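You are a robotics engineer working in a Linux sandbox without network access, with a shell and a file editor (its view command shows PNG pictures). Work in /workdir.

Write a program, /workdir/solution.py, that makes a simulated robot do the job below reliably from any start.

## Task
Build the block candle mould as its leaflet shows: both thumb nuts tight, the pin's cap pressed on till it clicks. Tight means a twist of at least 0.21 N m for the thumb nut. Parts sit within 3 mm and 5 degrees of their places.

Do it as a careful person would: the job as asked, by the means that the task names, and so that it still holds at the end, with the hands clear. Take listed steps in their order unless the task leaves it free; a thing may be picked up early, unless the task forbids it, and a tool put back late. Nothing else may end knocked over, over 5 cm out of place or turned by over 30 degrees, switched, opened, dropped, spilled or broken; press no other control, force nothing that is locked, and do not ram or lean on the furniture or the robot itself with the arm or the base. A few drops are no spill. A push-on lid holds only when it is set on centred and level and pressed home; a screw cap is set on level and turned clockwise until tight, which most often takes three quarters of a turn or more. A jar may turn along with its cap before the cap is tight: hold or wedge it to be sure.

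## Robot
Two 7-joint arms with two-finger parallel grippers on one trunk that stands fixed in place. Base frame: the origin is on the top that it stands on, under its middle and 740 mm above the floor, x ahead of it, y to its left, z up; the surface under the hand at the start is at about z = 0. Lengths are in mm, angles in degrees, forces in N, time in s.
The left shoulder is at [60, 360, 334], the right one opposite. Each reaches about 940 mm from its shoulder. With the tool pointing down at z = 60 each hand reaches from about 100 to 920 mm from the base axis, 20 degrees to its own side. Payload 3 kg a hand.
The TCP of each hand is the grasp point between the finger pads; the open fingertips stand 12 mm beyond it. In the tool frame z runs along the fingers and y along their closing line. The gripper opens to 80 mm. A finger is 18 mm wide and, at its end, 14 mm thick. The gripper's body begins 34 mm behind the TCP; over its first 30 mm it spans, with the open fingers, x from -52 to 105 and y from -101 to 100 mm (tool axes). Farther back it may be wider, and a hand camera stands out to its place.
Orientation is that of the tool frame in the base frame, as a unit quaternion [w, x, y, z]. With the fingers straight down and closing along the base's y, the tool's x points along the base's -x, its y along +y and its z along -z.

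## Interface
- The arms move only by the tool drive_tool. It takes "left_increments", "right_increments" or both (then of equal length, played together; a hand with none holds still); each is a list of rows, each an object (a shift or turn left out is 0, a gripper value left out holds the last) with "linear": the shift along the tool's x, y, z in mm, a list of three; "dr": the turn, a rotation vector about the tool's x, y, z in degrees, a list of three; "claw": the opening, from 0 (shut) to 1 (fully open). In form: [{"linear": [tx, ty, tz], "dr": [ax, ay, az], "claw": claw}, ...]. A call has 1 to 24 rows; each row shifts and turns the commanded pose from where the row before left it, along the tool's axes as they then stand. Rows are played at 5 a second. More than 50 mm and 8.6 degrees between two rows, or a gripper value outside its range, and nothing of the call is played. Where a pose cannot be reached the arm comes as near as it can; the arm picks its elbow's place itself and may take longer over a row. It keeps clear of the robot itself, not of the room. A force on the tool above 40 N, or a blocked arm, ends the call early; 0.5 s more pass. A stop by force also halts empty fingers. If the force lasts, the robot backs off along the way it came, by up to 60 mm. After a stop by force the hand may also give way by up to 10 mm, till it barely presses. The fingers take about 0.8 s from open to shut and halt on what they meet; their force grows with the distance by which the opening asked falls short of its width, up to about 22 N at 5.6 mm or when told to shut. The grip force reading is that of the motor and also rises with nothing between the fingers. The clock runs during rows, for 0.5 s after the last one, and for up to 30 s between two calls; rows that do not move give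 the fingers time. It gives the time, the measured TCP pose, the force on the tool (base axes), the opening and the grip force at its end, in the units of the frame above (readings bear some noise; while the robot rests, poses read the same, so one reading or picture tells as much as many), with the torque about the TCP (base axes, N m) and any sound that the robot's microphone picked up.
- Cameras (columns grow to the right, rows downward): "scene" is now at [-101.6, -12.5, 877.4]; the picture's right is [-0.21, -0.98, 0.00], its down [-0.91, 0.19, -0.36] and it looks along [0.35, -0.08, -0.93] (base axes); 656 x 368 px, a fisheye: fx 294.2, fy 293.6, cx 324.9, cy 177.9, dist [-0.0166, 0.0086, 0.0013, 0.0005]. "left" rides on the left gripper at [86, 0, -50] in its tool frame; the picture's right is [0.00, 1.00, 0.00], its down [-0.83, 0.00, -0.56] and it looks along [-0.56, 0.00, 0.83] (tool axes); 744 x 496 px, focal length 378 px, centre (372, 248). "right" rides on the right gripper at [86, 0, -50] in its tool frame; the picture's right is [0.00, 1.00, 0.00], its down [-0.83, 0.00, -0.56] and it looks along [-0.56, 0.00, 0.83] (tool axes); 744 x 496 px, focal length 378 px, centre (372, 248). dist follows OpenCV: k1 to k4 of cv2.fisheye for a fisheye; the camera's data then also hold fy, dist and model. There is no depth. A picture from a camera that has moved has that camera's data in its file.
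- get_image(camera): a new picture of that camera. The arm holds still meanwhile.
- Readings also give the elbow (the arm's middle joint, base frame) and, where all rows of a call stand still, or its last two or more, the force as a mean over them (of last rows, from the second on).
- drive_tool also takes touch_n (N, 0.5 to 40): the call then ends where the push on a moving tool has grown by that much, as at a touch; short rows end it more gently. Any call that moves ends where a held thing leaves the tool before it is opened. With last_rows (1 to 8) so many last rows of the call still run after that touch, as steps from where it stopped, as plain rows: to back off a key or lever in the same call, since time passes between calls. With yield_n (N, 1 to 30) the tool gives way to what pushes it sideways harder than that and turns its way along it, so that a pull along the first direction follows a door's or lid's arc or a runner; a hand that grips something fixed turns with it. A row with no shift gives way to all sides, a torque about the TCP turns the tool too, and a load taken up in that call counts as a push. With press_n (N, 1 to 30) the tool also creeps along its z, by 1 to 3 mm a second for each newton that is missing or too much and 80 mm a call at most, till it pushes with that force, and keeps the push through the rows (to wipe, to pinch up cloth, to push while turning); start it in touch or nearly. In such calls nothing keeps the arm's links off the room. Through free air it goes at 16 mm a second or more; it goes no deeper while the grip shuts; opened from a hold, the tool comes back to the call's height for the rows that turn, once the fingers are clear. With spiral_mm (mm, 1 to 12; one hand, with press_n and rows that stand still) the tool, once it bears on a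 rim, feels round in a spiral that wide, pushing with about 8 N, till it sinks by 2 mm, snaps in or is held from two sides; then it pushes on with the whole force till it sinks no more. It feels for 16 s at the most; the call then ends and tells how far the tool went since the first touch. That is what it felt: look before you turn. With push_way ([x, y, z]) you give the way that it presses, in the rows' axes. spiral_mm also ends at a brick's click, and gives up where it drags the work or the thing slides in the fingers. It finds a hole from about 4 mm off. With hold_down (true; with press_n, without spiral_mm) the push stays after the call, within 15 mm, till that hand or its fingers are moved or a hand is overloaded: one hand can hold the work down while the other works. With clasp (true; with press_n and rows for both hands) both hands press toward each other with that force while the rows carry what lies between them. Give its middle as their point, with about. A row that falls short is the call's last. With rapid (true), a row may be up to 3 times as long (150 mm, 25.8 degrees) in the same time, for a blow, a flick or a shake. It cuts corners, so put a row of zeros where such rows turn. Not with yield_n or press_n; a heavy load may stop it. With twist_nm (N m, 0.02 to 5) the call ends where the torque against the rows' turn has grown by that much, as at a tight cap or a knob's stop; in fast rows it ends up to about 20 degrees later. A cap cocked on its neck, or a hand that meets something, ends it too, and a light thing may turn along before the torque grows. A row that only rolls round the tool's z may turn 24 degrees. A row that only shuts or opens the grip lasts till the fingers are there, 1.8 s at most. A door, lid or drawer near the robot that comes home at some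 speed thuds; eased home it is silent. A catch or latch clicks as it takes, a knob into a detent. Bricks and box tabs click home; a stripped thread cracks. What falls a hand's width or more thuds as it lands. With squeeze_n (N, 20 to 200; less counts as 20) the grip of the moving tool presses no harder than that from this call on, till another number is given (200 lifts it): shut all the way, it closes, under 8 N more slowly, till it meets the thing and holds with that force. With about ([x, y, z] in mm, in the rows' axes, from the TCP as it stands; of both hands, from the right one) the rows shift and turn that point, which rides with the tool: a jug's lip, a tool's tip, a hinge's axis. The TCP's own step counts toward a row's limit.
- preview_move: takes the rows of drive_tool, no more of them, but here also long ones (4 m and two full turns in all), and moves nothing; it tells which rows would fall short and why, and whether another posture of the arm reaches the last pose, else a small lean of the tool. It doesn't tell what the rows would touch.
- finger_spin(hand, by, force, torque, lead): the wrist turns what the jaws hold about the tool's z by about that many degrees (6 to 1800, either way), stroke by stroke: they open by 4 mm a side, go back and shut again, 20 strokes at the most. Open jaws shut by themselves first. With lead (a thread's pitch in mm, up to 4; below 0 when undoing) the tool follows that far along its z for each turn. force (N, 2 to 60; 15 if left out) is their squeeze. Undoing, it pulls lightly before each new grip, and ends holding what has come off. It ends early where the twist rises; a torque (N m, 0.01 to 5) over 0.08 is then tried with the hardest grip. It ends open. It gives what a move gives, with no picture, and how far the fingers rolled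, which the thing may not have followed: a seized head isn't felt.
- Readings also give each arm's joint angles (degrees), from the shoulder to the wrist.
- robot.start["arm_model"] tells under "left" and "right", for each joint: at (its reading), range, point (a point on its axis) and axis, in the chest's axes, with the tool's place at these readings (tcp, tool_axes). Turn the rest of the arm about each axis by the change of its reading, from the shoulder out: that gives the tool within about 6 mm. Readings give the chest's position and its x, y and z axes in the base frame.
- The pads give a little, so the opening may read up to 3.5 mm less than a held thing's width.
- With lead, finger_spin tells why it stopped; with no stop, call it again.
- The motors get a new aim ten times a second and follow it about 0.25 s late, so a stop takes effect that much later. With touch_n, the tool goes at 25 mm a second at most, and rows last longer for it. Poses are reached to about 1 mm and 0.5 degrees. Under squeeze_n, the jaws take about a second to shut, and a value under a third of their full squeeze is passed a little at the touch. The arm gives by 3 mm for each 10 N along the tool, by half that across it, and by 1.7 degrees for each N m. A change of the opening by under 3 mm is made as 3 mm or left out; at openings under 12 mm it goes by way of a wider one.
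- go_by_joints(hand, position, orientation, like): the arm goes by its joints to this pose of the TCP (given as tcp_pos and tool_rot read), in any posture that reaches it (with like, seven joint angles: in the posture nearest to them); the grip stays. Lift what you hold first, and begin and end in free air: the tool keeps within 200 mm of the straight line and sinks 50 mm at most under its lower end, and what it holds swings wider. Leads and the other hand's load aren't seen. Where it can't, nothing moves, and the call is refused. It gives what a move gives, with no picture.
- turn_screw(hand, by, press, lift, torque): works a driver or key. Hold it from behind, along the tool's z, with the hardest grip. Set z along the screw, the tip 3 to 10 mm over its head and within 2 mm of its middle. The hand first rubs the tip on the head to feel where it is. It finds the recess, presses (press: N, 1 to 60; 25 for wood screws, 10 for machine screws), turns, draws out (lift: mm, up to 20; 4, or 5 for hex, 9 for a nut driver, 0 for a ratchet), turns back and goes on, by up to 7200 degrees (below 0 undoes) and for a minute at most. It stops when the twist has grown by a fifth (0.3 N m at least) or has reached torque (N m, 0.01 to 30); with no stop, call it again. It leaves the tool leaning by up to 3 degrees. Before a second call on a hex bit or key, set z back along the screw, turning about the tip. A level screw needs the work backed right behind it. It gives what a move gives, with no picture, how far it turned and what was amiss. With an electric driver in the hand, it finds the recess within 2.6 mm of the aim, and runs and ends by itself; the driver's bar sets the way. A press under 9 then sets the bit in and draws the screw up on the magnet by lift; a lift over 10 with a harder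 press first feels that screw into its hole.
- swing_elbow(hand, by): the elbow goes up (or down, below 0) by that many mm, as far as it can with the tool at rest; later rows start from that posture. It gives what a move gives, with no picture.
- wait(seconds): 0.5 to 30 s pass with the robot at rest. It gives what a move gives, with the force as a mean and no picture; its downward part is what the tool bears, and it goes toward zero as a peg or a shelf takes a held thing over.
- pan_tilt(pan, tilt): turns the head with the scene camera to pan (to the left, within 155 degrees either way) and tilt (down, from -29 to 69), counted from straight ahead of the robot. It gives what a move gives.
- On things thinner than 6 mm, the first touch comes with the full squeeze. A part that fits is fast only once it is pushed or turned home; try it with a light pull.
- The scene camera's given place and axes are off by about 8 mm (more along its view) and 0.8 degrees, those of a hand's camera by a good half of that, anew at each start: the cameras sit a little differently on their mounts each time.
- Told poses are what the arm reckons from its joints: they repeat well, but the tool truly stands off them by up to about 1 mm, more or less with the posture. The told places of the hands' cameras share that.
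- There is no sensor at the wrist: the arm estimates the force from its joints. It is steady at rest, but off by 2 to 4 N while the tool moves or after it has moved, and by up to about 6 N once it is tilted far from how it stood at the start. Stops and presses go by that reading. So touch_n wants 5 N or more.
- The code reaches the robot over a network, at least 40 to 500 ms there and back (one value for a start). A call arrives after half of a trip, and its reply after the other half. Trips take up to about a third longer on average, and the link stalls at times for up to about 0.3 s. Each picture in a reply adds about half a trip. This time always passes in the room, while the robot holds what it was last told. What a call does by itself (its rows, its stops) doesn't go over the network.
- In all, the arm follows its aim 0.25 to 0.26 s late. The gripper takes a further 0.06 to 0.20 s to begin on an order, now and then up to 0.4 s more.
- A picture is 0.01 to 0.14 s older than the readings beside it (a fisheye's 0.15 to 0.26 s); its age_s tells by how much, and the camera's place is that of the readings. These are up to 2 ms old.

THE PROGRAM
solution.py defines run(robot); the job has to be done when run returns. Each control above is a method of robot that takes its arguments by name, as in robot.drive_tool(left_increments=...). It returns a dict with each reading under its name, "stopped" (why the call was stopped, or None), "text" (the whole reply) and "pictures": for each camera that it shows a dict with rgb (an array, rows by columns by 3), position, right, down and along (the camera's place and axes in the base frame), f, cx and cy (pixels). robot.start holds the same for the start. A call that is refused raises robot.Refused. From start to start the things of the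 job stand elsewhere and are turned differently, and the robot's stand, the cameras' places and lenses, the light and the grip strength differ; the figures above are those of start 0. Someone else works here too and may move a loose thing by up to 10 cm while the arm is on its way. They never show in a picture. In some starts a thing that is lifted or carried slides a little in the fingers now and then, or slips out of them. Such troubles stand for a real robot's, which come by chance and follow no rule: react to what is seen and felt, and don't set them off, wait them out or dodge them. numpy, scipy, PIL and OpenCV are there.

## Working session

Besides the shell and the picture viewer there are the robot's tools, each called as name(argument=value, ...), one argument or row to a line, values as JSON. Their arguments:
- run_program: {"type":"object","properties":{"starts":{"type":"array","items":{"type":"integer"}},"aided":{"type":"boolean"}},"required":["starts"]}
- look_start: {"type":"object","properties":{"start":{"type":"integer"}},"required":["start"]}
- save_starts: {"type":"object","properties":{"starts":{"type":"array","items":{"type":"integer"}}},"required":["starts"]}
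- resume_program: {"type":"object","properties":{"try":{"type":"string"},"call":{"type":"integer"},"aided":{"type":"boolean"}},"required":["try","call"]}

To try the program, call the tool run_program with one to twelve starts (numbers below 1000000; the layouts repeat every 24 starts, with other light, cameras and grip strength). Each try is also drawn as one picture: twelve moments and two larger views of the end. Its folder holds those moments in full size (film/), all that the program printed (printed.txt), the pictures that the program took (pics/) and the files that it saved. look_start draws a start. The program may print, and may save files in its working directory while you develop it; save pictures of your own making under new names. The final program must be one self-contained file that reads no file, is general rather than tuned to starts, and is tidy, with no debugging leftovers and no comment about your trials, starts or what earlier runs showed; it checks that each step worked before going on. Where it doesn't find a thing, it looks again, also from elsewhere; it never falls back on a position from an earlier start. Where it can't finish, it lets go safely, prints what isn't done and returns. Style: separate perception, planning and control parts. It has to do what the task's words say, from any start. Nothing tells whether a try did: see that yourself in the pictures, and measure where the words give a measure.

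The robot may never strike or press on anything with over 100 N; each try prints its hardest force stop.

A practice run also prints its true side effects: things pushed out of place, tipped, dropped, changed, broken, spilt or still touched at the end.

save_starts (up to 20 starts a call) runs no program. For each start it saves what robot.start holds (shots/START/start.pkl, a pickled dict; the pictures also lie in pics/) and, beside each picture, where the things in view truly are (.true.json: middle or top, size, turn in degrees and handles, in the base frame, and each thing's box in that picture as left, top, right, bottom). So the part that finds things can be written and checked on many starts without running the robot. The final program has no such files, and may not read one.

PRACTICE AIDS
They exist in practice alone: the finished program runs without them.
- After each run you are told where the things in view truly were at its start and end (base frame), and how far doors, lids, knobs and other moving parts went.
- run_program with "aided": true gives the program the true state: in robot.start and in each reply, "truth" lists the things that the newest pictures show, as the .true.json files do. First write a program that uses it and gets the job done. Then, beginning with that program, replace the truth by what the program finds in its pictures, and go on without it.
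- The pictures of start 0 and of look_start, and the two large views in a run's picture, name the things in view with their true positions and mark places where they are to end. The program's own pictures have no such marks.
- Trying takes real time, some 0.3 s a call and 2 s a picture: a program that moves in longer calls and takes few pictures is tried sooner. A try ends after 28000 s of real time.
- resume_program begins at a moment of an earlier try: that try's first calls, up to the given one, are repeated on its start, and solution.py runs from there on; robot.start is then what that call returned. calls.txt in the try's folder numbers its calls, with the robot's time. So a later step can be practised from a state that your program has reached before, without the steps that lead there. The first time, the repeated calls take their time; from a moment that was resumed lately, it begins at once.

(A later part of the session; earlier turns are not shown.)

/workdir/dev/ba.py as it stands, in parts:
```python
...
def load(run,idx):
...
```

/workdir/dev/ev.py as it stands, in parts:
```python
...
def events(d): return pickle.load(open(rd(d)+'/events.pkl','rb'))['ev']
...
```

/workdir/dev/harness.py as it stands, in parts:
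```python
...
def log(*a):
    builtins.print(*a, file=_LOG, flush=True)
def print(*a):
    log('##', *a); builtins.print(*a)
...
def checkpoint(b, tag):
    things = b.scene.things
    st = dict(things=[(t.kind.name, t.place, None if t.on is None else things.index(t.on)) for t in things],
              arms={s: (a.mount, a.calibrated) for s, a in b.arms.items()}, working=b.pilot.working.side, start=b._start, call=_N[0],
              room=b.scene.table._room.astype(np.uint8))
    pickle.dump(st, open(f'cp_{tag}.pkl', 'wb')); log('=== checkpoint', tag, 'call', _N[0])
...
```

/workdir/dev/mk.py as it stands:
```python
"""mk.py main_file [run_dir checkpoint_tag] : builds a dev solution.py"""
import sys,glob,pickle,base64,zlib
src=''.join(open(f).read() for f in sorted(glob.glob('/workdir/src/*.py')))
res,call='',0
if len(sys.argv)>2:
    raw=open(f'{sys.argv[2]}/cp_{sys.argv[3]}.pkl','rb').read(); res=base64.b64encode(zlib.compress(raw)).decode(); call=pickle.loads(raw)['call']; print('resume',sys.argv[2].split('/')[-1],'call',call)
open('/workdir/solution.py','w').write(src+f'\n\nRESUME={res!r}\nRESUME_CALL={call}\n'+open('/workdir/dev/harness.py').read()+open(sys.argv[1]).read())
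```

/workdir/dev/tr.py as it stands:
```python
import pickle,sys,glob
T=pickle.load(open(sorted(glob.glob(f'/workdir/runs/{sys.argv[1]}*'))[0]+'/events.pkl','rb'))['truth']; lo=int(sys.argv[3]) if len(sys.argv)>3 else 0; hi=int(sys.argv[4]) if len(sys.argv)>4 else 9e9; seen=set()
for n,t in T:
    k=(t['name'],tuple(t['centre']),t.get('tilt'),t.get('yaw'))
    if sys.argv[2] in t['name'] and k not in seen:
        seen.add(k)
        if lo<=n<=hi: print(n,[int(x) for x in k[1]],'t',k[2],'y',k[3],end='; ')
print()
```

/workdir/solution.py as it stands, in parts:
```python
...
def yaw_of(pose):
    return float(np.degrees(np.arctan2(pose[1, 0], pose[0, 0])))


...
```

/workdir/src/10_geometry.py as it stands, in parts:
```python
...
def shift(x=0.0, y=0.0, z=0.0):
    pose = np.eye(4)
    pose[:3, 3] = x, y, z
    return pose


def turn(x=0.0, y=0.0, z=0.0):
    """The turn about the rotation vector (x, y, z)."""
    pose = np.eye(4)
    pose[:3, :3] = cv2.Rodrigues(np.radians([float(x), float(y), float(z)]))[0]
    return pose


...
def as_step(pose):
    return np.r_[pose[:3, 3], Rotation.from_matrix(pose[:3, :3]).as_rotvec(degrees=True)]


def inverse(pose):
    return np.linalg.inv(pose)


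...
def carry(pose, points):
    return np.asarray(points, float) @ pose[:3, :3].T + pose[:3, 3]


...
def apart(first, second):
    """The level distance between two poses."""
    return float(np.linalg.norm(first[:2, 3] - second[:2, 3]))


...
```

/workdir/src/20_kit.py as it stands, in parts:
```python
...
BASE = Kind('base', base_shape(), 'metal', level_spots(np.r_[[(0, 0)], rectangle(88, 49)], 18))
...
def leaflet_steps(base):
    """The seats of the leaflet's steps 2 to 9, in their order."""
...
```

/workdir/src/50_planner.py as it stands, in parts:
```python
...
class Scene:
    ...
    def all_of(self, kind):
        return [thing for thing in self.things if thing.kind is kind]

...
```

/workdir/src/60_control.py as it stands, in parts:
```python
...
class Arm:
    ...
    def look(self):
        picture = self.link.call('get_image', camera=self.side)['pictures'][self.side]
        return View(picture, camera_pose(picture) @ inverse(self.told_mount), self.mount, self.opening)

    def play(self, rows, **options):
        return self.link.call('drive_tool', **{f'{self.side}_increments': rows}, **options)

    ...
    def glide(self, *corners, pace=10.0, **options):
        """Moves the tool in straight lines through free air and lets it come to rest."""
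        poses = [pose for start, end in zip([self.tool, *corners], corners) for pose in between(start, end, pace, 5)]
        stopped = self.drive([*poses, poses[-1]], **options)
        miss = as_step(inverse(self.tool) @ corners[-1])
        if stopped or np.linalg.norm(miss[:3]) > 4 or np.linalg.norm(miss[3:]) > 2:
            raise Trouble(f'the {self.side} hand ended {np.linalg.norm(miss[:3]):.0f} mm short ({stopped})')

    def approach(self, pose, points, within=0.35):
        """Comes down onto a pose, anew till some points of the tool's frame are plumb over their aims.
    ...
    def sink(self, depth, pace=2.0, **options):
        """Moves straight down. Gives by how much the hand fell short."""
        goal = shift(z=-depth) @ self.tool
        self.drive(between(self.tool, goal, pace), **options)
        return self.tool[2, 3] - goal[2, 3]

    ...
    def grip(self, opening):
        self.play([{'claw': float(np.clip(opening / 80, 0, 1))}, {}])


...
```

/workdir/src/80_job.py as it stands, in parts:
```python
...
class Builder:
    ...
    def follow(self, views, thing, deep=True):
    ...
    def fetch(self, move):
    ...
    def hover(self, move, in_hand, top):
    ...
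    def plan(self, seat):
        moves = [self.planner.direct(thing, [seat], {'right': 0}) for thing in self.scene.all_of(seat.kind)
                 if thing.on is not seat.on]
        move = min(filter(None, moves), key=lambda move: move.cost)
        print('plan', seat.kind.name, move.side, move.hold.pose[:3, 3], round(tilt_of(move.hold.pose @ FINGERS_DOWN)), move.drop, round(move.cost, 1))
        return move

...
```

resume_program(
  try="019_start2",
  call=361,
  aided=true,
)

```text
start 2: the program ran to its end; ended at 737 s after 70 calls; force stops 0; side effects: none; picture: runs/022_start2/film.png
truly, at the start (base frame, mm): mould base middle [385.0, -112.0, 69.0], turned 91.0 degrees; mould pad middle [167.0, -217.0, 7.0], turned -82.0 degrees; corner post middle [456.0, 151.0, 55.0], turned -86.0 degrees; corner post middle [460.0, 101.0, 55.0], turned -86.0 degrees; corner post middle [406.0, 147.0, 55.0], turned -86.0 degrees; corner post middle [410.0, 97.0, 55.0], turned -86.0 degrees; fluted mould wall middle [359.0, 118.0, 48.0], turned -86.0 degrees; fluted mould wall middle [321.0, 115.0, 48.0], turned -86.0 degrees; smooth mould wall middle [283.0, 112.0, 48.0], turned -86.0 degrees; smooth mould wall middle [245.0, 110.0, 48.0], turned -86.0 degrees; top frame middle [393.0, -332.0, 17.0], turned -80.0 degrees; centring bar middle [306.0, -347.0, 16.0], turned -80.0 degrees; thumb nut middle [156.0, -146.0, 7.0], turned -146.0 degrees; thumb nut middle [284.0, -118.0, 7.0], turned -96.0 degrees; mould leaflet middle [628.0, -55.0, 133.0], turned -92.0 degrees; light switch rocker middle [785.0, -250.0, 453.0], turned to 7.0 degrees (shut -7.0, open 7.0)
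truly, at the end (base frame, mm): mould base middle [385.0, -112.0, 69.0], turned 91.0 degrees; mould pad middle [386.0, -113.0, 24.0], turned -89.0 degrees; wick pin middle [385.0, -113.0, 85.0], turned 159.0 degrees; corner post middle [348.0, -77.0, 57.0], turned 1.0 degrees; corner post middle [350.0, -149.0, 57.0], turned 91.0 degrees; corner post middle [422.0, -148.0, 57.0], turned 91.0 degrees; corner post middle [420.0, -75.0, 57.0], turned 91.0 degrees; fluted mould wall middle [384.0, -76.0, 64.0], turned -178.0 degrees; fluted mould wall middle [385.0, -148.0, 64.0], turned 1.0 degrees; smooth mould wall middle [349.0, -113.0, 64.0], turned -89.0 degrees; smooth mould wall middle [421.0, -111.0, 64.0], turned 91.0 degrees; top frame middle [385.0, -113.0, 112.0], turned -89.0 degrees; centring bar middle [385.0, -112.0, 121.0], turned -89.0 degrees; thumb nut middle [156.0, -146.0, 7.0], turned -146.0 degrees; thumb nut middle [284.0, -118.0, 7.0], turned -96.0 degrees; pin cap middle [231.0, -212.0, 8.0], turned -80.0 degrees
truly, parts that move: light switch rocker turns from -7 (shut) to 7 (open) degrees: 7 at the start, 7 to 7 on the way, 7 at the end
plan frame right [17. 38. 13.] 0 0 1.0
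  probe short 0.6 [-0.4  1.1  0.3]
  down 0.9 [1.6 1.4 0.9]
  sits [-0.72  0.61  0.33 -0.03  0.   -0.04]
plan bar right [-14.   0.  13.] 0 0 3.2
  probe short -0.0 [-1.3  1.4  1. ]
  down -0.0 [-0.4  1.8  1.6]
  sits [-0.52  0.34  0.22 -0.03 -0.03  0.01]
```

```bash
cd /workdir; grep -n "track" runs/022_start2/log.txt | tail -24 | cut -c1-120; python3 - <<'E'
import cv2,glob,numpy as np,re
fs=sorted(glob.glob('/workdir/runs/022_start2/v*.png'),key=lambda f:int(re.findall(r'v(\d+)',f)[-1]))
print([f.split('/')[-1] for f in fs])
im=[cv2.imread(f)[::-1,::-1] for f in (fs[6],fs[-3],fs[-2],fs[-1])]
cv2.imwrite('/workdir/tmp/m.png',np.vstack([np.hstack(im[:2]),np.hstack(im[2:])]))
E
```

```text
41:   track 12 frame [386] d [ 0.05  0.29  0.31  0.03 -0.02 -0.34] z 144.5 sup 0.65 179
42:   track 13 frame [386] d [ 0.04  0.29  0.35  0.11 -0.05 -0.33] z 144.6 sup 0.63 179
54:   track 14 base [395] d [ 0.3   0.29 -0.03  0.    0.    0.46] z 0.1 sup 0.76 63
55:   track 15 frame [395] d [-0.7  -0.09  0.51 -0.03 -0.   -0.52] z 107.6 sup 0.77 242
58:   track 16 base [397] d [-0.74 -0.27  0.42  0.03 -0.03 -0.48] z 0.5 sup 0.9 129
59:   track 17 frame [397] d [-0.03  0.7  -0.18 -0.    0.01  0.49] z 107.8 sup 0.87 259
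70:   track 18 bar [404] d [ 0.18  0.54 -0.08 -0.01 -0.01 -0.28] z 12.4 sup 0.94 227
73:   track 19 bar [406] d [ 1.05 -0.08 -0.22 -0.07 -0.06 -0.03] z 12.2 sup 0.88 223
76:   track 20 bar [408] d [-0.42 -0.45  0.12 -0.   -0.12  0.06] z 12.3 sup 0.89 162
83:   track 21 bar [413] d [ 0.36 -0.96  0.22 -0.03 -0.01  0.06] z 317.5 sup 0.87 93
84:   track 22 bar [413] d [ 0.35 -0.96  0.36 -0.07 -0.09  0.07] z 317.7 sup 0.86 93
90:   track 23 base [418] d [ 0.93  0.08  0.05 -0.02 -0.01  0.05] z 0.5 sup 0.97 100
91:   track 24 bar [418] d [ 0.38 -1.    0.18 -0.02  0.   -0.  ] z 206.4 sup 0.86 94
92:   track 25 bar [418] d [ 0.33 -1.01  0.26 -0.08  0.02 -0.01] z 206.5 sup 0.85 94
95:   track 26 base [420] d [ 0.04 -0.05  0.17  0.    0.01 -0.  ] z 0.7 sup 0.99 86
96:   track 27 bar [420] d [ 0.3  -0.95  0.29 -0.04  0.03  0.05] z 164.7 sup 0.83 93
97:   track 28 bar [420] d [ 0.17 -0.95  0.35 -0.08  0.32  0.08] z 164.7 sup 0.84 93
100:   track 29 base [422] d [-0.25 -0.19  0.31  0.    0.02 -0.01] z 1.0 sup 0.94 94
101:   track 30 bar [422] d [ 0.32 -0.9   0.29  0.02  0.03  0.1 ] z 152.0 sup 0.82 94
102:   track 31 bar [422] d [ 0.17 -0.9   0.37 -0.07  0.35  0.11] z 152.1 sup 0.83 94
111:   track 32 base [428] d [ 0.15  0.13  0.09 -0.01 -0.01 -0.  ] z 1.1 sup 0.92 118
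112:   track 33 bar [428] d [-0.28  0.28  0.15 -0.03  0.1  -0.08] z 118.2 sup 0.89 166
115:   track 34 base [430] d [-0.46 -0.27 -0.04 -0.03 -0.01 -0.1 ] z 1.1 sup 0.9 106
116:   track 35 bar [430] d [-0.25  0.06  0.07 -0.   -0.13  0.09] z 118.3 sup 0.95 158
['v367.png', 'v369.png', 'v371.png', 'v376.png', 'v382.png', 'v384.png', 'v386.png', 'v395.png', 'v397.png', 'v404.png', 'v406.png', 'v408.png', 'v413.png', 'v418.png', 'v420.png', 'v422.png', 'v428.png', 'v430.png']
```

View /workdir/tmp/m.png

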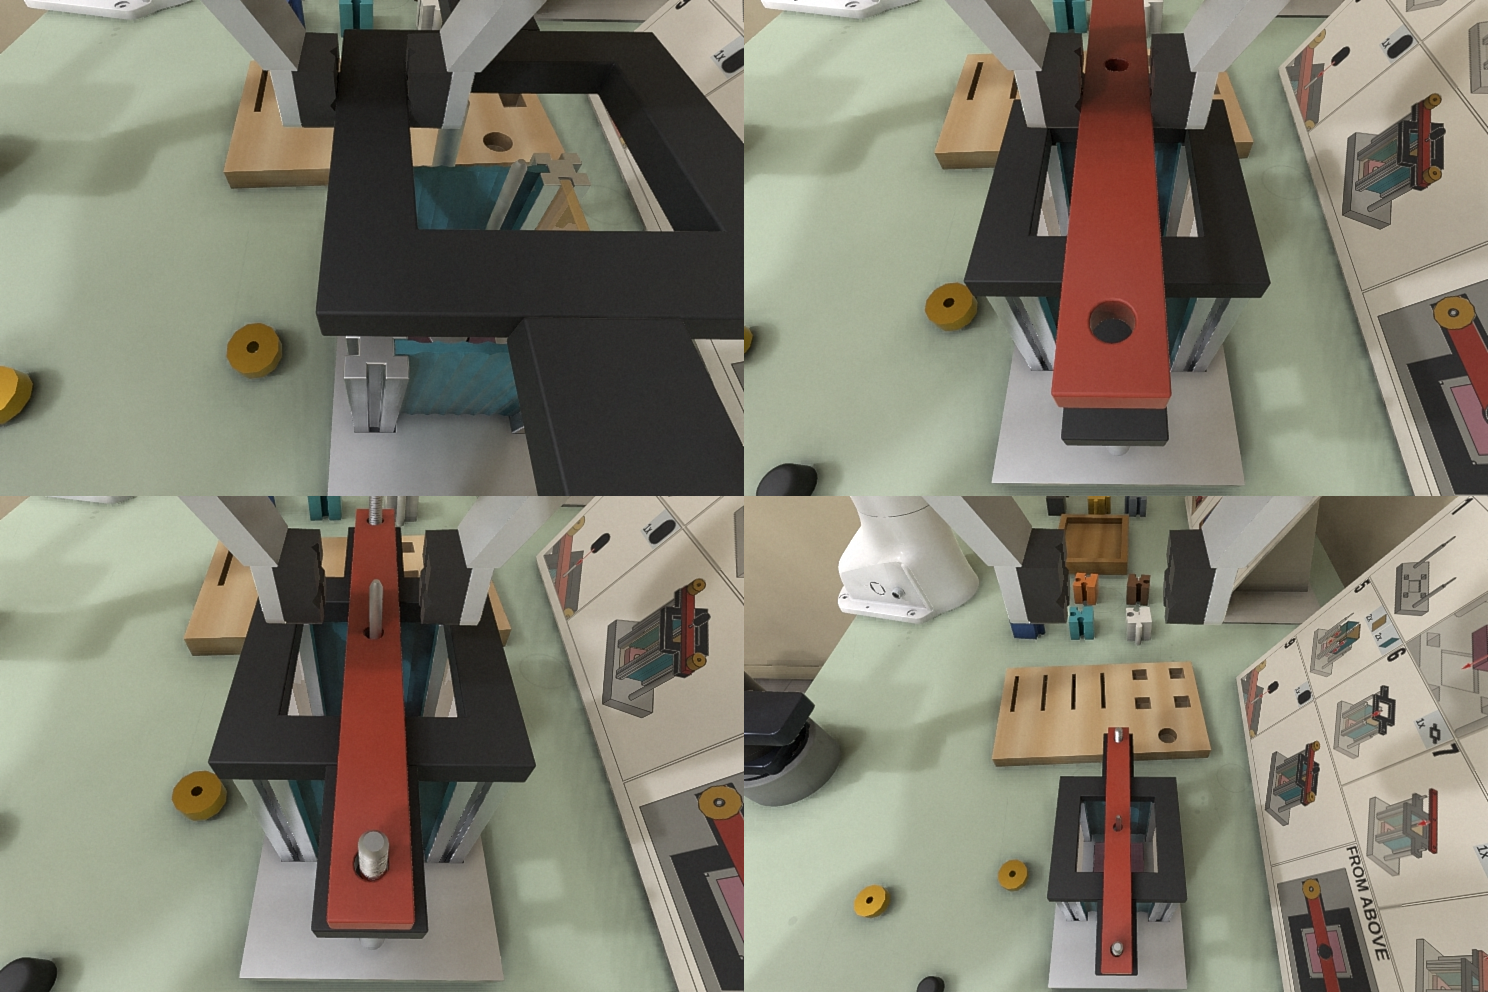

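```bash
cd /workdir; cat > dev/m_nut.py <<'E'
def dev_main(b, st):
    base = b.scene.all_of(BASE)[0]; steps = leaflet_steps(base)
    for seat in steps:
        seat.part = next((t for t in b.scene.all_of(seat.kind) if t.on is base and apart(t.pose, seat.pose) < 8), None)
    seat=steps[12]
    move = b.plan(seat); arm=b.arms[move.side]
    h = b.fetch(move); h = b.hover(move, h, seat.depth)
    home = seat.mouth @ move.twin @ inverse(h)
    arm.glide(shift(z=14.5) @ home, pace=2)
    arm.approach(shift(z=14.5) @ home, carry(h,np.zeros((1,3))))
    b.follow([arm.look()], base)
    log('home',as_step(home), as_step(inverse(home)@arm.tool))
    arm.sink(14, 1, touch_n=6)
    log('touch', as_step(inverse(home)@arm.tool)); arm.look()
    checkpoint(b,'touch')
    for k in range(4):
        r=b.link.call('finger_spin', hand=arm.side, by=360, lead=1.0, torque=0.3); log(r['text']); log('spin', as_step(inverse(home)@arm.tool)); arm.look()
E
python3 dev/mk.py dev/m_nut.py runs/022_start2 12
```

```text
resume 022_start2 call 430
```

resume_program(
  try="022_start2",
  call=430,
  aided=true,
)

```text
start 2: the program ran to its end; ended at 899 s after 35 calls; force stops 0; side effects: none; picture: runs/023_start2/film.png
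truly, at the start (base frame, mm): mould base middle [385.0, -112.0, 69.0], turned 91.0 degrees; mould pad middle [167.0, -217.0, 7.0], turned -82.0 degrees; corner post middle [456.0, 151.0, 55.0], turned -86.0 degrees; corner post middle [460.0, 101.0, 55.0], turned -86.0 degrees; corner post middle [406.0, 147.0, 55.0], turned -86.0 degrees; corner post middle [410.0, 97.0, 55.0], turned -86.0 degrees; fluted mould wall middle [359.0, 118.0, 48.0], turned -86.0 degrees; fluted mould wall middle [321.0, 115.0, 48.0], turned -86.0 degrees; smooth mould wall middle [283.0, 112.0, 48.0], turned -86.0 degrees; smooth mould wall middle [245.0, 110.0, 48.0], turned -86.0 degrees; top frame middle [393.0, -332.0, 17.0], turned -80.0 degrees; centring bar middle [306.0, -347.0, 16.0], turned -80.0 degrees; thumb nut middle [156.0, -146.0, 7.0], turned -146.0 degrees; thumb nut middle [284.0, -118.0, 7.0], turned -96.0 degrees; mould leaflet middle [628.0, -55.0, 133.0], turned -92.0 degrees; light switch rocker middle [785.0, -250.0, 453.0], turned to 7.0 degrees (shut -7.0, open 7.0)
truly, at the end (base frame, mm): mould base middle [385.0, -112.0, 69.0], turned 91.0 degrees; wick pin middle [385.0, -113.0, 85.0], turned 158.0 degrees; corner post middle [348.0, -77.0, 57.0], turned 1.0 degrees; corner post middle [349.0, -149.0, 57.0], turned 91.0 degrees; corner post middle [421.0, -148.0, 57.0], turned 91.0 degrees; corner post middle [420.0, -75.0, 57.0], turned 91.0 degrees; fluted mould wall middle [384.0, -76.0, 64.0], turned -179.0 degrees; fluted mould wall middle [385.0, -148.0, 64.0], turned 1.0 degrees; smooth mould wall middle [349.0, -113.0, 64.0], turned -89.0 degrees; smooth mould wall middle [421.0, -111.0, 64.0], turned 91.0 degrees; top frame middle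 [384.0, -113.0, 112.0], turned -89.0 degrees; centring bar middle [384.0, -113.0, 121.0], turned -89.0 degrees; thumb nut middle [386.0, -190.0, 134.0], turned -158.0 degrees; thumb nut middle [284.0, -118.0, 7.0], turned -96.0 degrees; frame rest middle [367.0, -336.0, 6.0], turned -80.0 degrees; mould leaflet middle [628.0, -55.0, 133.0], turned -92.0 degrees
truly, parts that move: light switch rocker turns from -7 (shut) to 7 (open) degrees: 7 at the start, 7 to 7 on the way, 7 at the end
plan nut right [ 0.   0.  14.5] 0 0 3.8
```

```bash
cd /workdir; grep -v "^right_\|^left_\|^chest\|^head\|^clock" runs/023_start2/log.txt | cut -c1-520 | tail -50; python3 dev/tr.py 023 nut
```

```text
444 766s drive r 16  p [190.3 -62.8 330.2] z [ 0.01 -0.  ] F [0.1 1.8 1. ] M [-0.18 -0.22 -0.01] w 26.7 [ 36 -46  28 156  21  69 -20]  
445 image right
   track 3 nut [445] d [0.07 0.39 0.31 0.01 0.   0.  ] z 316.0 sup 0.85 47
   track 4 nut [445] d [-0.07  0.08  0.55 -0.03  0.05 -0.  ] z 316.2 sup 0.87 47
446 768s go_by r 0  p [ 385.4 -190.7  329.5] z [ 0.   -0.01] F [ 0.4  1.9 -0.4] M [-0.25  0.01  0.01] w 26.7 [ 25 -32   2 150   1  62 -20]  
447 770s drive r 6  p [ 385.4 -189.8  216. ] z [-0.  0.] F [-0.8  2.1  0.6] M [-0.24 -0.31  0.03] w 26.7   
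448 image right
   track 5 base [448] d [ 0.58  0.12  0.18  0.1  -0.09  0.19] z 1.2 sup 0.78 248
   track 6 nut [448] d [0.06 0.43 0.29 0.01 0.01 0.  ] z 202.0 sup 0.83 47
   track 7 nut [448] d [-0.06  0.01  0.59 -0.1   0.06  0.  ] z 202.3 sup 0.89 47
449 774s drive r 9  p [ 386.2 -190.   173.7] z [0.   0.01] F [-0.2  1.   0.9] M [-0.12 -0.1   0.1 ] w 26.7 [ 25 -14   3 162   2  32 -20]  
450 image right
   track 8 base [450] d [ 0.03  0.44  0.49  0.07  0.01 -0.05] z 1.7 sup 0.72 256
   track 9 nut [450] d [ 0.02  0.35  0.33 -0.02 -0.07  0.  ] z 159.5 sup 0.79 47
   track 10 nut [450] d [-0.17 -0.22  0.75 -0.1  -0.01  0.  ] z 159.9 sup 0.83 47
451 776s drive r 4  p [ 385.7 -190.5  160.5] z [-0.01  0.  ] F [-0.3  1.   2. ] M [-0.13 -0.27  0.06] w 26.7   
452 image right
   track 11 base [452] d [ 0.01  0.16  0.29  0.01 -0.    0.06] z 2.0 sup 0.68 255
   track 12 nut [452] d [ 0.03  0.43  0.3  -0.   -0.01  0.  ] z 146.6 sup 0.77 47
   track 13 nut [452] d [-0.06  0.2   0.49 -0.   -0.   -0.  ] z 146.8 sup 0.81 47
453 778s drive r 4  p [ 385.7 -189.9  155.5] z [-0.01  0.01] F [-0.4  0.9  1.4] M [ 0.04 -0.31 -0.09] w 26.7   
454 780s drive r 5  p [ 385.6 -190.1  155.5] z [-0.    0.01] F [ 0.9  1.3 -0.1] M [-0.04  0.04 -0.05] w 26.7   
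455 image right
   track 14 base [455] d [ 0.14  0.11  0.17  0.02 -0.04  0.03] z 2.2 sup 0.65 251
home [ 385.65 -190.18  141.04   70.31 -165.44   -0.69] [ -0.01   0.22 -14.46   0.14  -0.08  -0.11]
456 784s drive r 14 {'touch_n': 6} p [ 386.  -190.1  146.8] z [-0.  0.] F [1.9 2.3 0.6] M [-0.14  0.05  0.09] w 25.5 [ 25  -9   3 162   2  27 -20] stopped in row 11 (right hand): the force on the tool changed by as much as was asked; the commanded pose now lies on the row's line, as far along as the tool got stopped in row 11 (right hand): the force on the tool changed by as much as was asked; the commanded pose now lies on the row's line, as far along as the tool got
touch [-0.3  -0.14 -5.76  0.25 -0.03 -0.11]
457 image right
=== checkpoint touch call 457
458 812s finge r 0 {'by': 360, 'lead': 1.0, 'torque': 0.3} p [ 386.  -190.   145.7] z [-0.01  0.01] F [0.2 1.6 1. ] M [-0.07 -0.11  0.11] w 39.6   fingers rolled: 360.0 | strokes: 4
fingers rolled: 360.0
strokes: 4
spin [-0.37 -0.08 -4.66 -0.07 -0.17  0.41]
459 image right
460 841s finge r 0 {'by': 360, 'lead': 1.0, 'torque': 0.3} p [ 385.9 -190.2  143.9] z [-0.01  0.02] F [-0.5 -0.3  2.2] M [ 0.15 -0.32  0.01] w 40.6   fingers rolled: 360.0 | strokes: 4
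fingers rolled: 360.0
strokes: 4
spin [-0.16 -0.17 -2.86 -0.75 -0.33  0.77]
461 image right
462 870s finge r 0 {'by': 360, 'lead': 1.0, 'torque': 0.3} p [ 385.9 -190.2  142. ] z [-0.03  0.02] F [0.8 0.8 0.6] M [ 0.03  0.01 -0.06] w 39.6   fingers rolled: 360.0 | strokes: 4
fingers rolled: 360.0
strokes: 4
spin [-0.16 -0.18 -0.96 -1.33  0.16  0.87]
463 image right
464 899s finge r 0 {'by': 360, 'lead': 1.0, 'torque': 0.3} p [ 386.  -190.1  141.2] z [-0.03  0.03] F [-1.   1.9  1.3] M [-0.16 -0.25  0.16] w 39.7   fingers rolled: 360.0 | strokes: 4
fingers rolled: 360.0
strokes: 4
spin [-0.3  -0.19 -0.16 -1.67 -0.23  1.49]
465 image right
cpu 6.419116449000001
431 [156, -146, 7] t 0 y -146.0; 431 [284, -118, 7] t 0 y -96.0; 442 [155, -145, 7] t 0 y -146.0; 443 [155, -146, 27] t 0 y -146.0; 444 [191, -63, 321] t 1 y -145.0; 446 [386, -191, 321] t 1 y -167.0; 447 [386, -190, 207] t 0 y -167.0; 449 [387, -191, 165] t 1 y -167.0; 451 [386, -191, 152] t 0 y -167.0; 453 [386, -190, 146] t 0 y -167.0; 454 [386, -191, 146] t 0 y -167.0; 456 [386, -190, 138] t 0 y -156.0; 458 [386, -190, 137] t 0 y -157.0; 460 [386, -190, 136] t 0 y -157.0; 462 [386, -190, 135] t 0 y -158.0; 464 [386, -190, 134] t 0 y -158.0; 
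```

```bash
cd /workdir
cat > dev/m_nut2.py <<'E'
def dev_main(b, st):
    arm=b.arms['right']
    for k in range(2):
        r=b.link.call('finger_spin', hand=arm.side, by=1800, lead=1.0, torque=0.3); log(r['text'], r['stopped'], [k for k in r]); arm.look()
    arm.grip(0); arm.play([{}]*3)
    r=arm.play([{'dr':[0,0,1]}]*12, twist_nm=0.3); log(r['text']); r=b.link.call('wait',seconds=0.5)
    arm.grip(40); r=b.link.call('wait',seconds=0.5)
E
python3 dev/mk.py dev/m_nut2.py runs/023_start2 touch
```

```text
resume 023_start2 call 457
```

resume_program(
  try="023_start2",
  call=457,
  aided=true,
)

```text
start 2: the program ran to its end; ended at 920 s after 10 calls; force stops 0; side effects: none; picture: runs/024_start2/film.png
truly, at the start (base frame, mm): mould base middle [385.0, -112.0, 69.0], turned 91.0 degrees; mould pad middle [167.0, -217.0, 7.0], turned -82.0 degrees; corner post middle [456.0, 151.0, 55.0], turned -86.0 degrees; corner post middle [460.0, 101.0, 55.0], turned -86.0 degrees; corner post middle [406.0, 147.0, 55.0], turned -86.0 degrees; corner post middle [410.0, 97.0, 55.0], turned -86.0 degrees; fluted mould wall middle [359.0, 118.0, 48.0], turned -86.0 degrees; fluted mould wall middle [321.0, 115.0, 48.0], turned -86.0 degrees; smooth mould wall middle [283.0, 112.0, 48.0], turned -86.0 degrees; smooth mould wall middle [245.0, 110.0, 48.0], turned -86.0 degrees; top frame middle [393.0, -332.0, 17.0], turned -80.0 degrees; centring bar middle [306.0, -347.0, 16.0], turned -80.0 degrees; thumb nut middle [156.0, -146.0, 7.0], turned -146.0 degrees; thumb nut middle [284.0, -118.0, 7.0], turned -96.0 degrees; mould leaflet middle [628.0, -55.0, 133.0], turned -92.0 degrees; light switch rocker middle [785.0, -250.0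, 453.0], turned to 7.0 degrees (shut -7.0, open 7.0)
truly, at the end (base frame, mm): mould base middle [385.0, -112.0, 69.0], turned 91.0 degrees; mould pad middle [385.0, -113.0, 24.0], turned -89.0 degrees; wick pin middle [385.0, -113.0, 85.0], turned 158.0 degrees; corner post middle [348.0, -77.0, 57.0], turned 1.0 degrees; corner post middle [349.0, -149.0, 57.0], turned 91.0 degrees; corner post middle [421.0, -148.0, 57.0], turned 91.0 degrees; corner post middle [420.0, -75.0, 57.0], turned 91.0 degrees; fluted mould wall middle [384.0, -76.0, 64.0], turned -179.0 degrees; fluted mould wall middle [385.0, -148.0, 64.0], turned 1.0 degrees; smooth mould wall middle [349.0, -113.0, 64.0], turned -89.0 degrees; smooth mould wall middle [421.0, -111.0, 64.0], turned 91.0 degrees; top frame middle [384.0, -113.0, 112.0], turned -89.0 degrees; centring bar middle [384.0, -113.0, 121.0], turned -89.0 degrees; thumb nut middle [386.0, -190.0, 133.0], turned 31.0 degrees; thumb nut middle [284.0, -118.0, 7.0], turned -96.0 degrees; pin cap middle [231.0, -212.0, 8.0], turned -80.0 degrees
truly, parts that move: light switch rocker turns from -7 (shut) to 7 (open) degrees: 7 at the start, 7 to 7 on the way, 7 at the end
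```

```bash
cd /workdir; grep -v "^right_\|^left_\|^chest\|^head\|^clock" runs/024_start2/log.txt | cut -c1-720 | tail -50; python3 dev/tr.py 024 nut;  python3 dev/tr.py 024 base; python3 - <<'E'
import pickle
T=pickle.load(open('/workdir/runs/024_start2/events.pkl','rb'))['truth']
print([t for n,t in T if 'nut' in t['name']][-2:])
E
```

```text
458 847s finge r 0 {'by': 1800, 'lead': 1.0, 'torque': 0.3} p [ 385.9 -189.9  144.3] z [0.01 0.01] F [-0.6  0.6  1.7] M [-0.01 -0.19 -0.06] w 39.6   fingers rolled: 1020.0 | strokes: 7
fingers rolled: 1020.0
strokes: 7 None ['stopped', 'text', 'clock', 'left_tcp_pos', 'left_tool_rot', 'left_wrist_force', 'left_mean force', 'left_ft_torque', 'left_gripper_width', 'left_finger_force', 'left_joint angles', 'left_elbow', 'right_tcp_pos', 'right_tool_rot', 'right_wrist_force', 'right_mean force', 'right_ft_torque', 'right_gripper_width', 'right_finger_force', 'right_joint angles', 'right_elbow', 'chest position', 'chest axes', 'head pan, tilt', 'fingers rolled', 'strokes', 'truth', 'pictures']
459 image right
460 909s finge r 0 {'by': 1800, 'lead': 1.0, 'torque': 0.3} p [ 385.9 -190.1  139.9] z [0.01 0.01] F [1.5 0.5 1.2] M [-0.07 -0.16 -0.06] w 40.6   fingers rolled: 940.0 | strokes: 6
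fingers rolled: 940.0
strokes: 6 None ['stopped', 'text', 'clock', 'left_tcp_pos', 'left_tool_rot', 'left_wrist_force', 'left_mean force', 'left_ft_torque', 'left_gripper_width', 'left_finger_force', 'left_joint angles', 'left_elbow', 'right_tcp_pos', 'right_tool_rot', 'right_wrist_force', 'right_mean force', 'right_ft_torque', 'right_gripper_width', 'right_finger_force', 'right_joint angles', 'right_elbow', 'chest position', 'chest axes', 'head pan, tilt', 'fingers rolled', 'strokes', 'truth', 'pictures']
461 image right
462 911s drive r 2  p [ 385.9 -190.1  139.9] z [0.01 0.01] F [1.4 0.3 1.4] M [-0.08 -0.17 -0.02] w 25.5   
463 912s drive r 3  p [ 385.9 -190.1  139.9] z [0.01 0.01] F [1.4 0.3 1.2] M [-0.06 -0.15 -0.05] w 25.5   
464 916s drive r 12 {'twist_nm': 0.3} p [ 385.9 -190.2  139.8] z [0.01 0.01] F [-0.6 -2.   3.9] M [-0.29 -0.2  -0.18] w 25.5 [-43 -28  80 159  50  36 118]  
right joints allow a turn about the tool's z of: [10.0, -360.0]
465 917s wait r 0 {'seconds': 0.5} p [ 385.9 -190.2  139.8] z [0.01 0.01] F [ 1.7 -1.6  1.5] M [-0.15  0.06 -0.19] w 25.5   
466 919s drive r 2  p [ 385.9 -190.2  139.7] z [0.01 0.01] F [1.4 2.7 1.3] M [-0.15  0.03 -0.1 ] w 39.5   
467 920s wait r 0 {'seconds': 0.5} p [ 385.9 -190.2  139.8] z [0.01 0.01] F [1.4 2.7 1.3] M [-0.15  0.04 -0.09] w 39.5   
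cpu 0.23037102900000006
458 [386, -190, 135] t 0 y -97.0; 458 [284, -118, 7] t 0 y -96.0; 460 [386, -190, 133] t 0 y 43.0; 464 [386, -190, 133] t 0 y 31.0; 
458 [385, -112, 69] t 0 y 91.0; 
[{'name': 'thumb nut', 'centre': [386.0, -190.0, 133.0], 'size': [28.0, 28.0, 14.0], 'yaw': 31.0, 'tilt': 0, 'foot_top_z': [126.0, 140.0]}, {'name': 'thumb nut', 'centre': [284.0, -118.0, 7.0], 'size': [28.0, 28.0, 14.0], 'yaw': -96.0, 'tilt': 0, 'foot_top_z': [0.0, 14.0]}]
```

```bash
cd /workdir; cat > dev/m_nut2.py <<'E'
def dev_main(b, st):
    arm=b.arms['right']
    r=arm.play([{'dr':[0,0,-8]}]*10); r=arm.play([{'linear':[0,0,-1.5]},{}])
    for k in range(3):
        r=b.link.call('finger_spin', hand=arm.side, by=360, lead=1.0, torque=0.3); log(r['text'], r['stopped'])
        if r['fingers rolled']<350: break
    arm.look()
    r=arm.play([{'dr':[0,0,-4]}]*6)
    for k in range(3): arm.play([{'dr':[0,0,1]}]*3)
    arm.grip(0)
    for k in range(6): arm.play([{'dr':[0,0,0.5]}]*2)
    arm.grip(40); r=b.link.call('wait',seconds=0.5)
E
python3 dev/mk.py dev/m_nut2.py runs/023_start2 touch; sed -i 's/^RESUME_CALL=.*/RESUME_CALL=467/' solution.py
```

```text
resume 023_start2 call 457
```

resume_program(
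  try="024_start2",
  call=467,
  aided=true,
)

```text
start 2: the program ran to its end; ended at 966 s after 17 calls; force stops 0; side effects: none; picture: runs/025_start2/film.png
truly, at the start (base frame, mm): mould base middle [385.0, -112.0, 69.0], turned 91.0 degrees; mould pad middle [167.0, -217.0, 7.0], turned -82.0 degrees; corner post middle [456.0, 151.0, 55.0], turned -86.0 degrees; corner post middle [460.0, 101.0, 55.0], turned -86.0 degrees; corner post middle [406.0, 147.0, 55.0], turned -86.0 degrees; corner post middle [410.0, 97.0, 55.0], turned -86.0 degrees; fluted mould wall middle [359.0, 118.0, 48.0], turned -86.0 degrees; fluted mould wall middle [321.0, 115.0, 48.0], turned -86.0 degrees; smooth mould wall middle [283.0, 112.0, 48.0], turned -86.0 degrees; smooth mould wall middle [245.0, 110.0, 48.0], turned -86.0 degrees; top frame middle [393.0, -332.0, 17.0], turned -80.0 degrees; centring bar middle [306.0, -347.0, 16.0], turned -80.0 degrees; thumb nut middle [156.0, -146.0, 7.0], turned -146.0 degrees; thumb nut middle [284.0, -118.0, 7.0], turned -96.0 degrees; mould leaflet middle [628.0, -55.0, 133.0], turned -92.0 degrees; light switch rocker middle [785.0, -250.0, 453.0], turned to 7.0 degrees (shut -7.0, open 7.0)
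truly, at the end (base frame, mm): mould base middle [385.0, -112.0, 69.0], turned 91.0 degrees; wick pin middle [385.0, -113.0, 85.0], turned 158.0 degrees; corner post middle [348.0, -77.0, 57.0], turned 1.0 degrees; corner post middle [349.0, -149.0, 57.0], turned 91.0 degrees; corner post middle [421.0, -148.0, 57.0], turned 91.0 degrees; corner post middle [420.0, -75.0, 57.0], turned 91.0 degrees; fluted mould wall middle [384.0, -76.0, 64.0], turned -179.0 degrees; fluted mould wall middle [385.0, -148.0, 64.0], turned 1.0 degrees; smooth mould wall middle [349.0, -113.0, 64.0], turned -89.0 degrees; smooth mould wall middle [421.0, -111.0, 64.0], turned 91.0 degrees; top frame middle [384.0, -113.0, 112.0], turned -89.0 degrees; centring bar middle [384.0, -113.0, 121.0], turned -89.0 degrees; thumb nut middle [386.0, -190.0, 132.0], turned -166.0 degrees; thumb nut middle [284.0, -118.0, 7.0], turned -96.0 degrees; frame rest middle [367.0, -336.0, 6.0], turned -80.0 degrees; mould leaflet middle [628.0, -55.0, 133.0], turned -92.0 degrees
truly, parts that move: light switch rocker turns from -7 (shut) to 7 (open) degrees: 7 at the start, 7 to 7 on the way, 7 at the end
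```

```bash
cd /workdir; grep -v "^right_\|^left_\|^chest\|^head\|^clock" runs/025_start2/log.txt | cut -c1-520 | tail -50; python3 dev/tr.py 025 nut;  python3 dev/tr.py 025 base
```

```text
468 923s drive r 10  p [ 386.4 -189.6  140.6] z [0.01 0.01] F [0.5 2.2 0.9] M [-0.12 -0.06 -0.06] w 39.5 [-34 -18  69 161  36  29  49]  
469 924s drive r 2  p [ 386.3 -189.8  141.3] z [0.01 0.01] F [0.2 1.7 0.9] M [-0.19 -0.12 -0.06] w 39.5   
470 950s finge r 0 {'by': 360, 'lead': 1.0, 'torque': 0.3} p [ 385.8 -190.1  140.7] z [0.01 0.01] F [-0.3  2.1  2.1] M [-0.23 -0.18 -0.01] w 42.0  the twist at the wrist rose to the torque asked for fingers rolled: 195.0 | strokes: 3 | stopped: the twist at the wrist rose to the torque asked for
fingers rolled: 195.0
strokes: 3
stopped: the twist at the wrist rose to the torque asked for the twist at the wrist rose to the torque asked for
471 image right
472 952s drive r 6  p [ 385.8 -190.   140.5] z [0.01 0.01] F [-0.6  2.1  2. ] M [-0.22 -0.3  -0.03] w 42.0   
473 954s drive r 3  p [ 385.8 -190.   140.3] z [0.01 0.01] F [-0.3  1.8  2.2] M [-0.03 -0.33 -0.13] w 42.0   
474 955s drive r 3  p [ 385.6 -190.   140.7] z [0.01 0.01] F [-0.4  1.8  1.7] M [-0.27 -0.22 -0.11] w 42.0   
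475 956s drive r 3  p [ 385.5 -190.   140.5] z [0.01 0.01] F [-0.1  1.3  1.7] M [-0.23 -0.12 -0.03] w 42.0   
476 957s drive r 2  p [ 385.5 -190.1  140.5] z [0.01 0.01] F [0.1 0.6 2. ] M [-0.18 -0.12  0.02] w 26.8   
477 958s drive r 2  p [ 385.5 -190.1  140.5] z [0.01 0.01] F [-0.3  1.6  1.9] M [-0.42 -0.08 -0.04] w 26.8   
478 960s drive r 2  p [ 385.5 -190.1  140.5] z [0.01 0.01] F [-0.7  2.   2.1] M [-0.44 -0.17 -0.14] w 26.7   
479 961s drive r 2  p [ 385.5 -190.1  140.5] z [0.01 0.01] F [-0.3  1.6  1.8] M [-0.32 -0.12 -0.02] w 26.6   
480 962s drive r 2  p [ 385.5 -190.1  140.5] z [0.01 0.01] F [-0.1  2.1  1.8] M [-0.32 -0.23 -0.09] w 26.4   
481 963s drive r 2  p [ 385.4 -190.1  140.5] z [0.01 0.01] F [-0.4  2.2  1.6] M [-0.25 -0.14 -0.13] w 26.3   
482 964s drive r 2  p [ 385.4 -190.   140.5] z [0.   0.01] F [-0.5  3.   1.7] M [-0.46 -0.21 -0.09] w 26.1   
483 965s drive r 2  p [ 385.4 -190.2  140.4] z [0.01 0.01] F [0.2 2.5 1.1] M [-0.26 -0.18  0.02] w 40.1   
484 966s wait r 0 {'seconds': 0.5} p [ 385.4 -190.2  140.4] z [0.01 0.01] F [0.2 2.5 1.2] M [-0.27 -0.17  0.01] w 40.1   
cpu 0.12630480599999994
468 [386, -190, 133] t 0 y 31.0; 468 [284, -118, 7] t 0 y -96.0; 470 [386, -190, 132] t 0 y -166.0; 
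468 [385, -112, 69] t 0 y 91.0; 
```

```bash
cd /workdir; cat > dev/m_nut2.py <<'E'
def dev_main(b, st):
    arm=b.arms['right']
    for tq in (0.21,0.3,0.3,0.4,0.5,0.6,0.8):
        r=b.link.call('finger_spin', hand=arm.side, by=60, lead=1.0, torque=tq); log(tq, [t for t in r['truth'] if 'nut' in t['name']][:1], [t['yaw'] for t in r['truth'] if 'base' in t['name']])
E
python3 dev/mk.py dev/m_nut2.py runs/023_start2 touch; sed -i 's/^RESUME_CALL=.*/RESUME_CALL=470/' solution.py
```

```text
resume 023_start2 call 457
```

resume_program(
  try="025_start2",
  call=470,
  aided=true,
)

```text
start 2: the program ran to its end; ended at 1044 s after 7 calls; force stops 0; side effects: none; picture: runs/026_start2/film.png
truly, at the start (base frame, mm): mould base middle [385.0, -112.0, 69.0], turned 91.0 degrees; mould pad middle [167.0, -217.0, 7.0], turned -82.0 degrees; corner post middle [456.0, 151.0, 55.0], turned -86.0 degrees; corner post middle [460.0, 101.0, 55.0], turned -86.0 degrees; corner post middle [406.0, 147.0, 55.0], turned -86.0 degrees; corner post middle [410.0, 97.0, 55.0], turned -86.0 degrees; fluted mould wall middle [359.0, 118.0, 48.0], turned -86.0 degrees; fluted mould wall middle [321.0, 115.0, 48.0], turned -86.0 degrees; smooth mould wall middle [283.0, 112.0, 48.0], turned -86.0 degrees; smooth mould wall middle [245.0, 110.0, 48.0], turned -86.0 degrees; top frame middle [393.0, -332.0, 17.0], turned -80.0 degrees; centring bar middle [306.0, -347.0, 16.0], turned -80.0 degrees; thumb nut middle [156.0, -146.0, 7.0], turned -146.0 degrees; thumb nut middle [284.0, -118.0, 7.0], turned -96.0 degrees; mould leaflet middle [628.0, -55.0, 133.0], turned -92.0 degrees; light switch rocker middle [785.0, -250.0, 453.0], turned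 to 7.0 degrees (shut -7.0, open 7.0)
truly, at the end (base frame, mm): mould base middle [385.0, -112.0, 69.0], turned 91.0 degrees; mould pad middle [385.0, -113.0, 24.0], turned -89.0 degrees; wick pin middle [385.0, -113.0, 85.0], turned 158.0 degrees; corner post middle [348.0, -77.0, 57.0], turned 1.0 degrees; corner post middle [349.0, -149.0, 57.0], turned 91.0 degrees; corner post middle [421.0, -148.0, 57.0], turned 91.0 degrees; corner post middle [420.0, -76.0, 57.0], turned 91.0 degrees; fluted mould wall middle [384.0, -76.0, 64.0], turned -179.0 degrees; fluted mould wall middle [384.0, -148.0, 64.0], turned 1.0 degrees; smooth mould wall middle [348.0, -113.0, 64.0], turned -89.0 degrees; smooth mould wall middle [421.0, -111.0, 64.0], turned 91.0 degrees; top frame middle [384.0, -113.0, 112.0], turned -89.0 degrees; centring bar middle [384.0, -113.0, 121.0], turned -89.0 degrees; thumb nut middle [386.0, -190.0, 132.0], turned -170.0 degrees; thumb nut middle [284.0, -118.0, 7.0], turned -96.0 degrees; pin cap middle [231.0, -212.0, 8.0], turned -80.0 degrees
truly, parts that move: light switch rocker turns from -7 (shut) to 7 (open) degrees: 7 at the start, 7 to 7 on the way, 7 at the end
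```

```bash
cd /workdir; grep -v "^right_\|^left_\|^chest\|^head\|^clock" runs/026_start2/log.txt | cut -c1-420 | tail -50
```

```text
471 965s finge r 0 {'by': 60, 'lead': 1.0, 'torque': 0.21} p [ 385.9 -189.9  140.1] z [0.   0.01] F [0.4 0.1 0.9] M [-0.07  0.08  0.05] w 40.2  the twist at the wrist rose to the torque asked for fingers rolled: 44.0 | strokes: 2 | stopped: the twist at the wrist rose to the torque asked for
0.21 [{'name': 'thumb nut', 'centre': [386.0, -190.0, 132.0], 'size': [28.0, 28.0, 14.0], 'yaw': -167.0, 'tilt': 0, 'foot_top_z': [125.0, 139.0]}] [91.0]
472 972s finge r 0 {'by': 60, 'lead': 1.0, 'torque': 0.3} p [ 386.2 -189.4  139.4] z [0.   0.01] F [0.3 1.1 1.4] M [-0.3  -0.23 -0.15] w 40.4   fingers rolled: 60.0 | strokes: 1
0.3 [{'name': 'thumb nut', 'centre': [386.0, -190.0, 132.0], 'size': [28.0, 28.0, 14.0], 'yaw': -167.0, 'tilt': 0, 'foot_top_z': [125.0, 139.0]}] [91.0]
473 987s finge r 0 {'by': 60, 'lead': 1.0, 'torque': 0.3} p [ 386.4 -189.1  139.5] z [0.01 0.01] F [0.9 2.1 1.3] M [-0.26 -0.11 -0.06] w 42.3   fingers rolled: 60.0 | strokes: 1
0.3 [{'name': 'thumb nut', 'centre': [386.0, -190.0, 132.0], 'size': [28.0, 28.0, 14.0], 'yaw': -168.0, 'tilt': 0, 'foot_top_z': [125.0, 139.0]}] [91.0]
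474 1001s finge r 0 {'by': 60, 'lead': 1.0, 'torque': 0.4} p [ 385.6 -188.4  139.8] z [0.   0.01] F [0.4 1.6 2.5] M [-0.19 -0.3  -0.05] w 42.2   fingers rolled: 60.0 | strokes: 1
0.4 [{'name': 'thumb nut', 'centre': [386.0, -190.0, 132.0], 'size': [28.0, 28.0, 14.0], 'yaw': -168.0, 'tilt': 0, 'foot_top_z': [125.0, 139.0]}] [91.0]
475 1015s finge r 0 {'by': 60, 'lead': 1.0, 'torque': 0.5} p [ 385.7 -187.8  139.7] z [-0.    0.01] F [0.3 2.3 2. ] M [-0.28 -0.1  -0.05] w 42.1   fingers rolled: 60.0 | strokes: 1
0.5 [{'name': 'thumb nut', 'centre': [386.0, -190.0, 132.0], 'size': [28.0, 28.0, 14.0], 'yaw': -169.0, 'tilt': 0, 'foot_top_z': [125.0, 139.0]}] [91.0]
476 1029s finge r 0 {'by': 60, 'lead': 1.0, 'torque': 0.6} p [ 386.6 -187.7  140.4] z [0.   0.01] F [1.7 0.6 1.6] M [-0.1  -0.16 -0.01] w 42.1   fingers rolled: 60.0 | strokes: 1
0.6 [{'name': 'thumb nut', 'centre': [386.0, -190.0, 132.0], 'size': [28.0, 28.0, 14.0], 'yaw': -169.0, 'tilt': 0, 'foot_top_z': [125.0, 139.0]}] [91.0]
477 1044s finge r 0 {'by': 60, 'lead': 1.0, 'torque': 0.8} p [ 387.  -186.7  140.2] z [0.   0.01] F [-0.1  3.5  2.6] M [-0.4  -0.13 -0.27] w 41.9   fingers rolled: 60.0 | strokes: 1
0.8 [{'name': 'thumb nut', 'centre': [386.0, -190.0, 132.0], 'size': [28.0, 28.0, 14.0], 'yaw': -170.0, 'tilt': 0, 'foot_top_z': [125.0, 139.0]}] [91.0]
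cpu 0.12116736699999997
```

```bash
cd /workdir; cat > dev/m_nut2.py <<'E'
def dev_main(b, st):
    arm=b.arms['right']; out=[]
    for shut in (0,1,0,1):
        arm.grip(42); arm.play([{'dr':[0,0,-8]}]*(8 if out else 4)); arm.play([{'dr':[0,0,2]}]*2)
        if shut: arm.grip(0)
        row=[]
        for k in range(20):
            r=arm.play([{'dr':[0,0,1.5]}]*2); row.append((r['right_ft_torque'][2],r['right_gripper_width'],r['right_finger_force'],yaw_of(arm.tool)))
        out.append(row); log('RES',shut,np.array(row).T.round(2).tolist(), [t['yaw'] for t in r['truth'] if 'nut' in t['name']][:1])
    arm.grip(42)
E
python3 dev/mk.py dev/m_nut2.py runs/023_start2 touch; sed -i 's/^RESUME_CALL=.*/RESUME_CALL=470/' solution.py
```

```text
resume 023_start2 call 457
```

resume_program(
  try="025_start2",
  call=470,
  aided=true,
)

```text
start 2: the program ran to its end; ended at 1058 s after 95 calls; force stops 0; side effects: none; picture: runs/027_start2/film.png
truly, at the start (base frame, mm): mould base middle [385.0, -112.0, 69.0], turned 91.0 degrees; mould pad middle [167.0, -217.0, 7.0], turned -82.0 degrees; corner post middle [456.0, 151.0, 55.0], turned -86.0 degrees; corner post middle [460.0, 101.0, 55.0], turned -86.0 degrees; corner post middle [406.0, 147.0, 55.0], turned -86.0 degrees; corner post middle [410.0, 97.0, 55.0], turned -86.0 degrees; fluted mould wall middle [359.0, 118.0, 48.0], turned -86.0 degrees; fluted mould wall middle [321.0, 115.0, 48.0], turned -86.0 degrees; smooth mould wall middle [283.0, 112.0, 48.0], turned -86.0 degrees; smooth mould wall middle [245.0, 110.0, 48.0], turned -86.0 degrees; top frame middle [393.0, -332.0, 17.0], turned -80.0 degrees; centring bar middle [306.0, -347.0, 16.0], turned -80.0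 degrees; thumb nut middle [156.0, -146.0, 7.0], turned -146.0 degrees; thumb nut middle [284.0, -118.0, 7.0], turned -96.0 degrees; mould leaflet middle [628.0, -55.0, 133.0], turned -92.0 degrees; light switch rocker middle [785.0, -250.0, 453.0], turned to 7.0 degrees (shut -7.0, open 7.0)
truly, at the end (base frame, mm): mould base middle [385.0, -112.0, 69.0], turned 91.0 degrees; mould pad middle [385.0, -113.0, 24.0], turned -89.0 degrees; wick pin middle [385.0, -113.0, 85.0], turned 158.0 degrees; corner post middle [348.0, -77.0, 57.0], turned 1.0 degrees; corner post middle [349.0, -149.0, 57.0], turned 91.0 degrees; corner post middle [421.0, -148.0, 57.0], turned 91.0 degrees; corner post middle [420.0, -75.0, 57.0], turned 91.0 degrees; fluted mould wall middle [384.0, -76.0, 64.0], turned -179.0 degrees; fluted mould wall middle [385.0, -148.0, 64.0], turned 1.0 degrees; smooth mould wall middle [349.0, -113.0, 64.0], turned -89.0 degrees; smooth mould wall middle [421.0, -111.0, 64.0], turned 91.0 degrees; top frame middle [384.0, -113.0, 112.0], turned -89.0 degrees; centring bar middle [384.0, -113.0, 121.0], turned -89.0 degrees; thumb nut middle [386.0, -190.0, 132.0], turned -176.0 degrees; thumb nut middle [284.0, -118.0, 7.0], turned -96.0 degrees; frame rest middle [367.0, -336.0, 6.0], turned -80.0 degrees
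truly, parts that move: light switch rocker turns from -7 (shut) to 7 (open) degrees: 7 at the start, 7 to 7 on the way, 7 at the end
```

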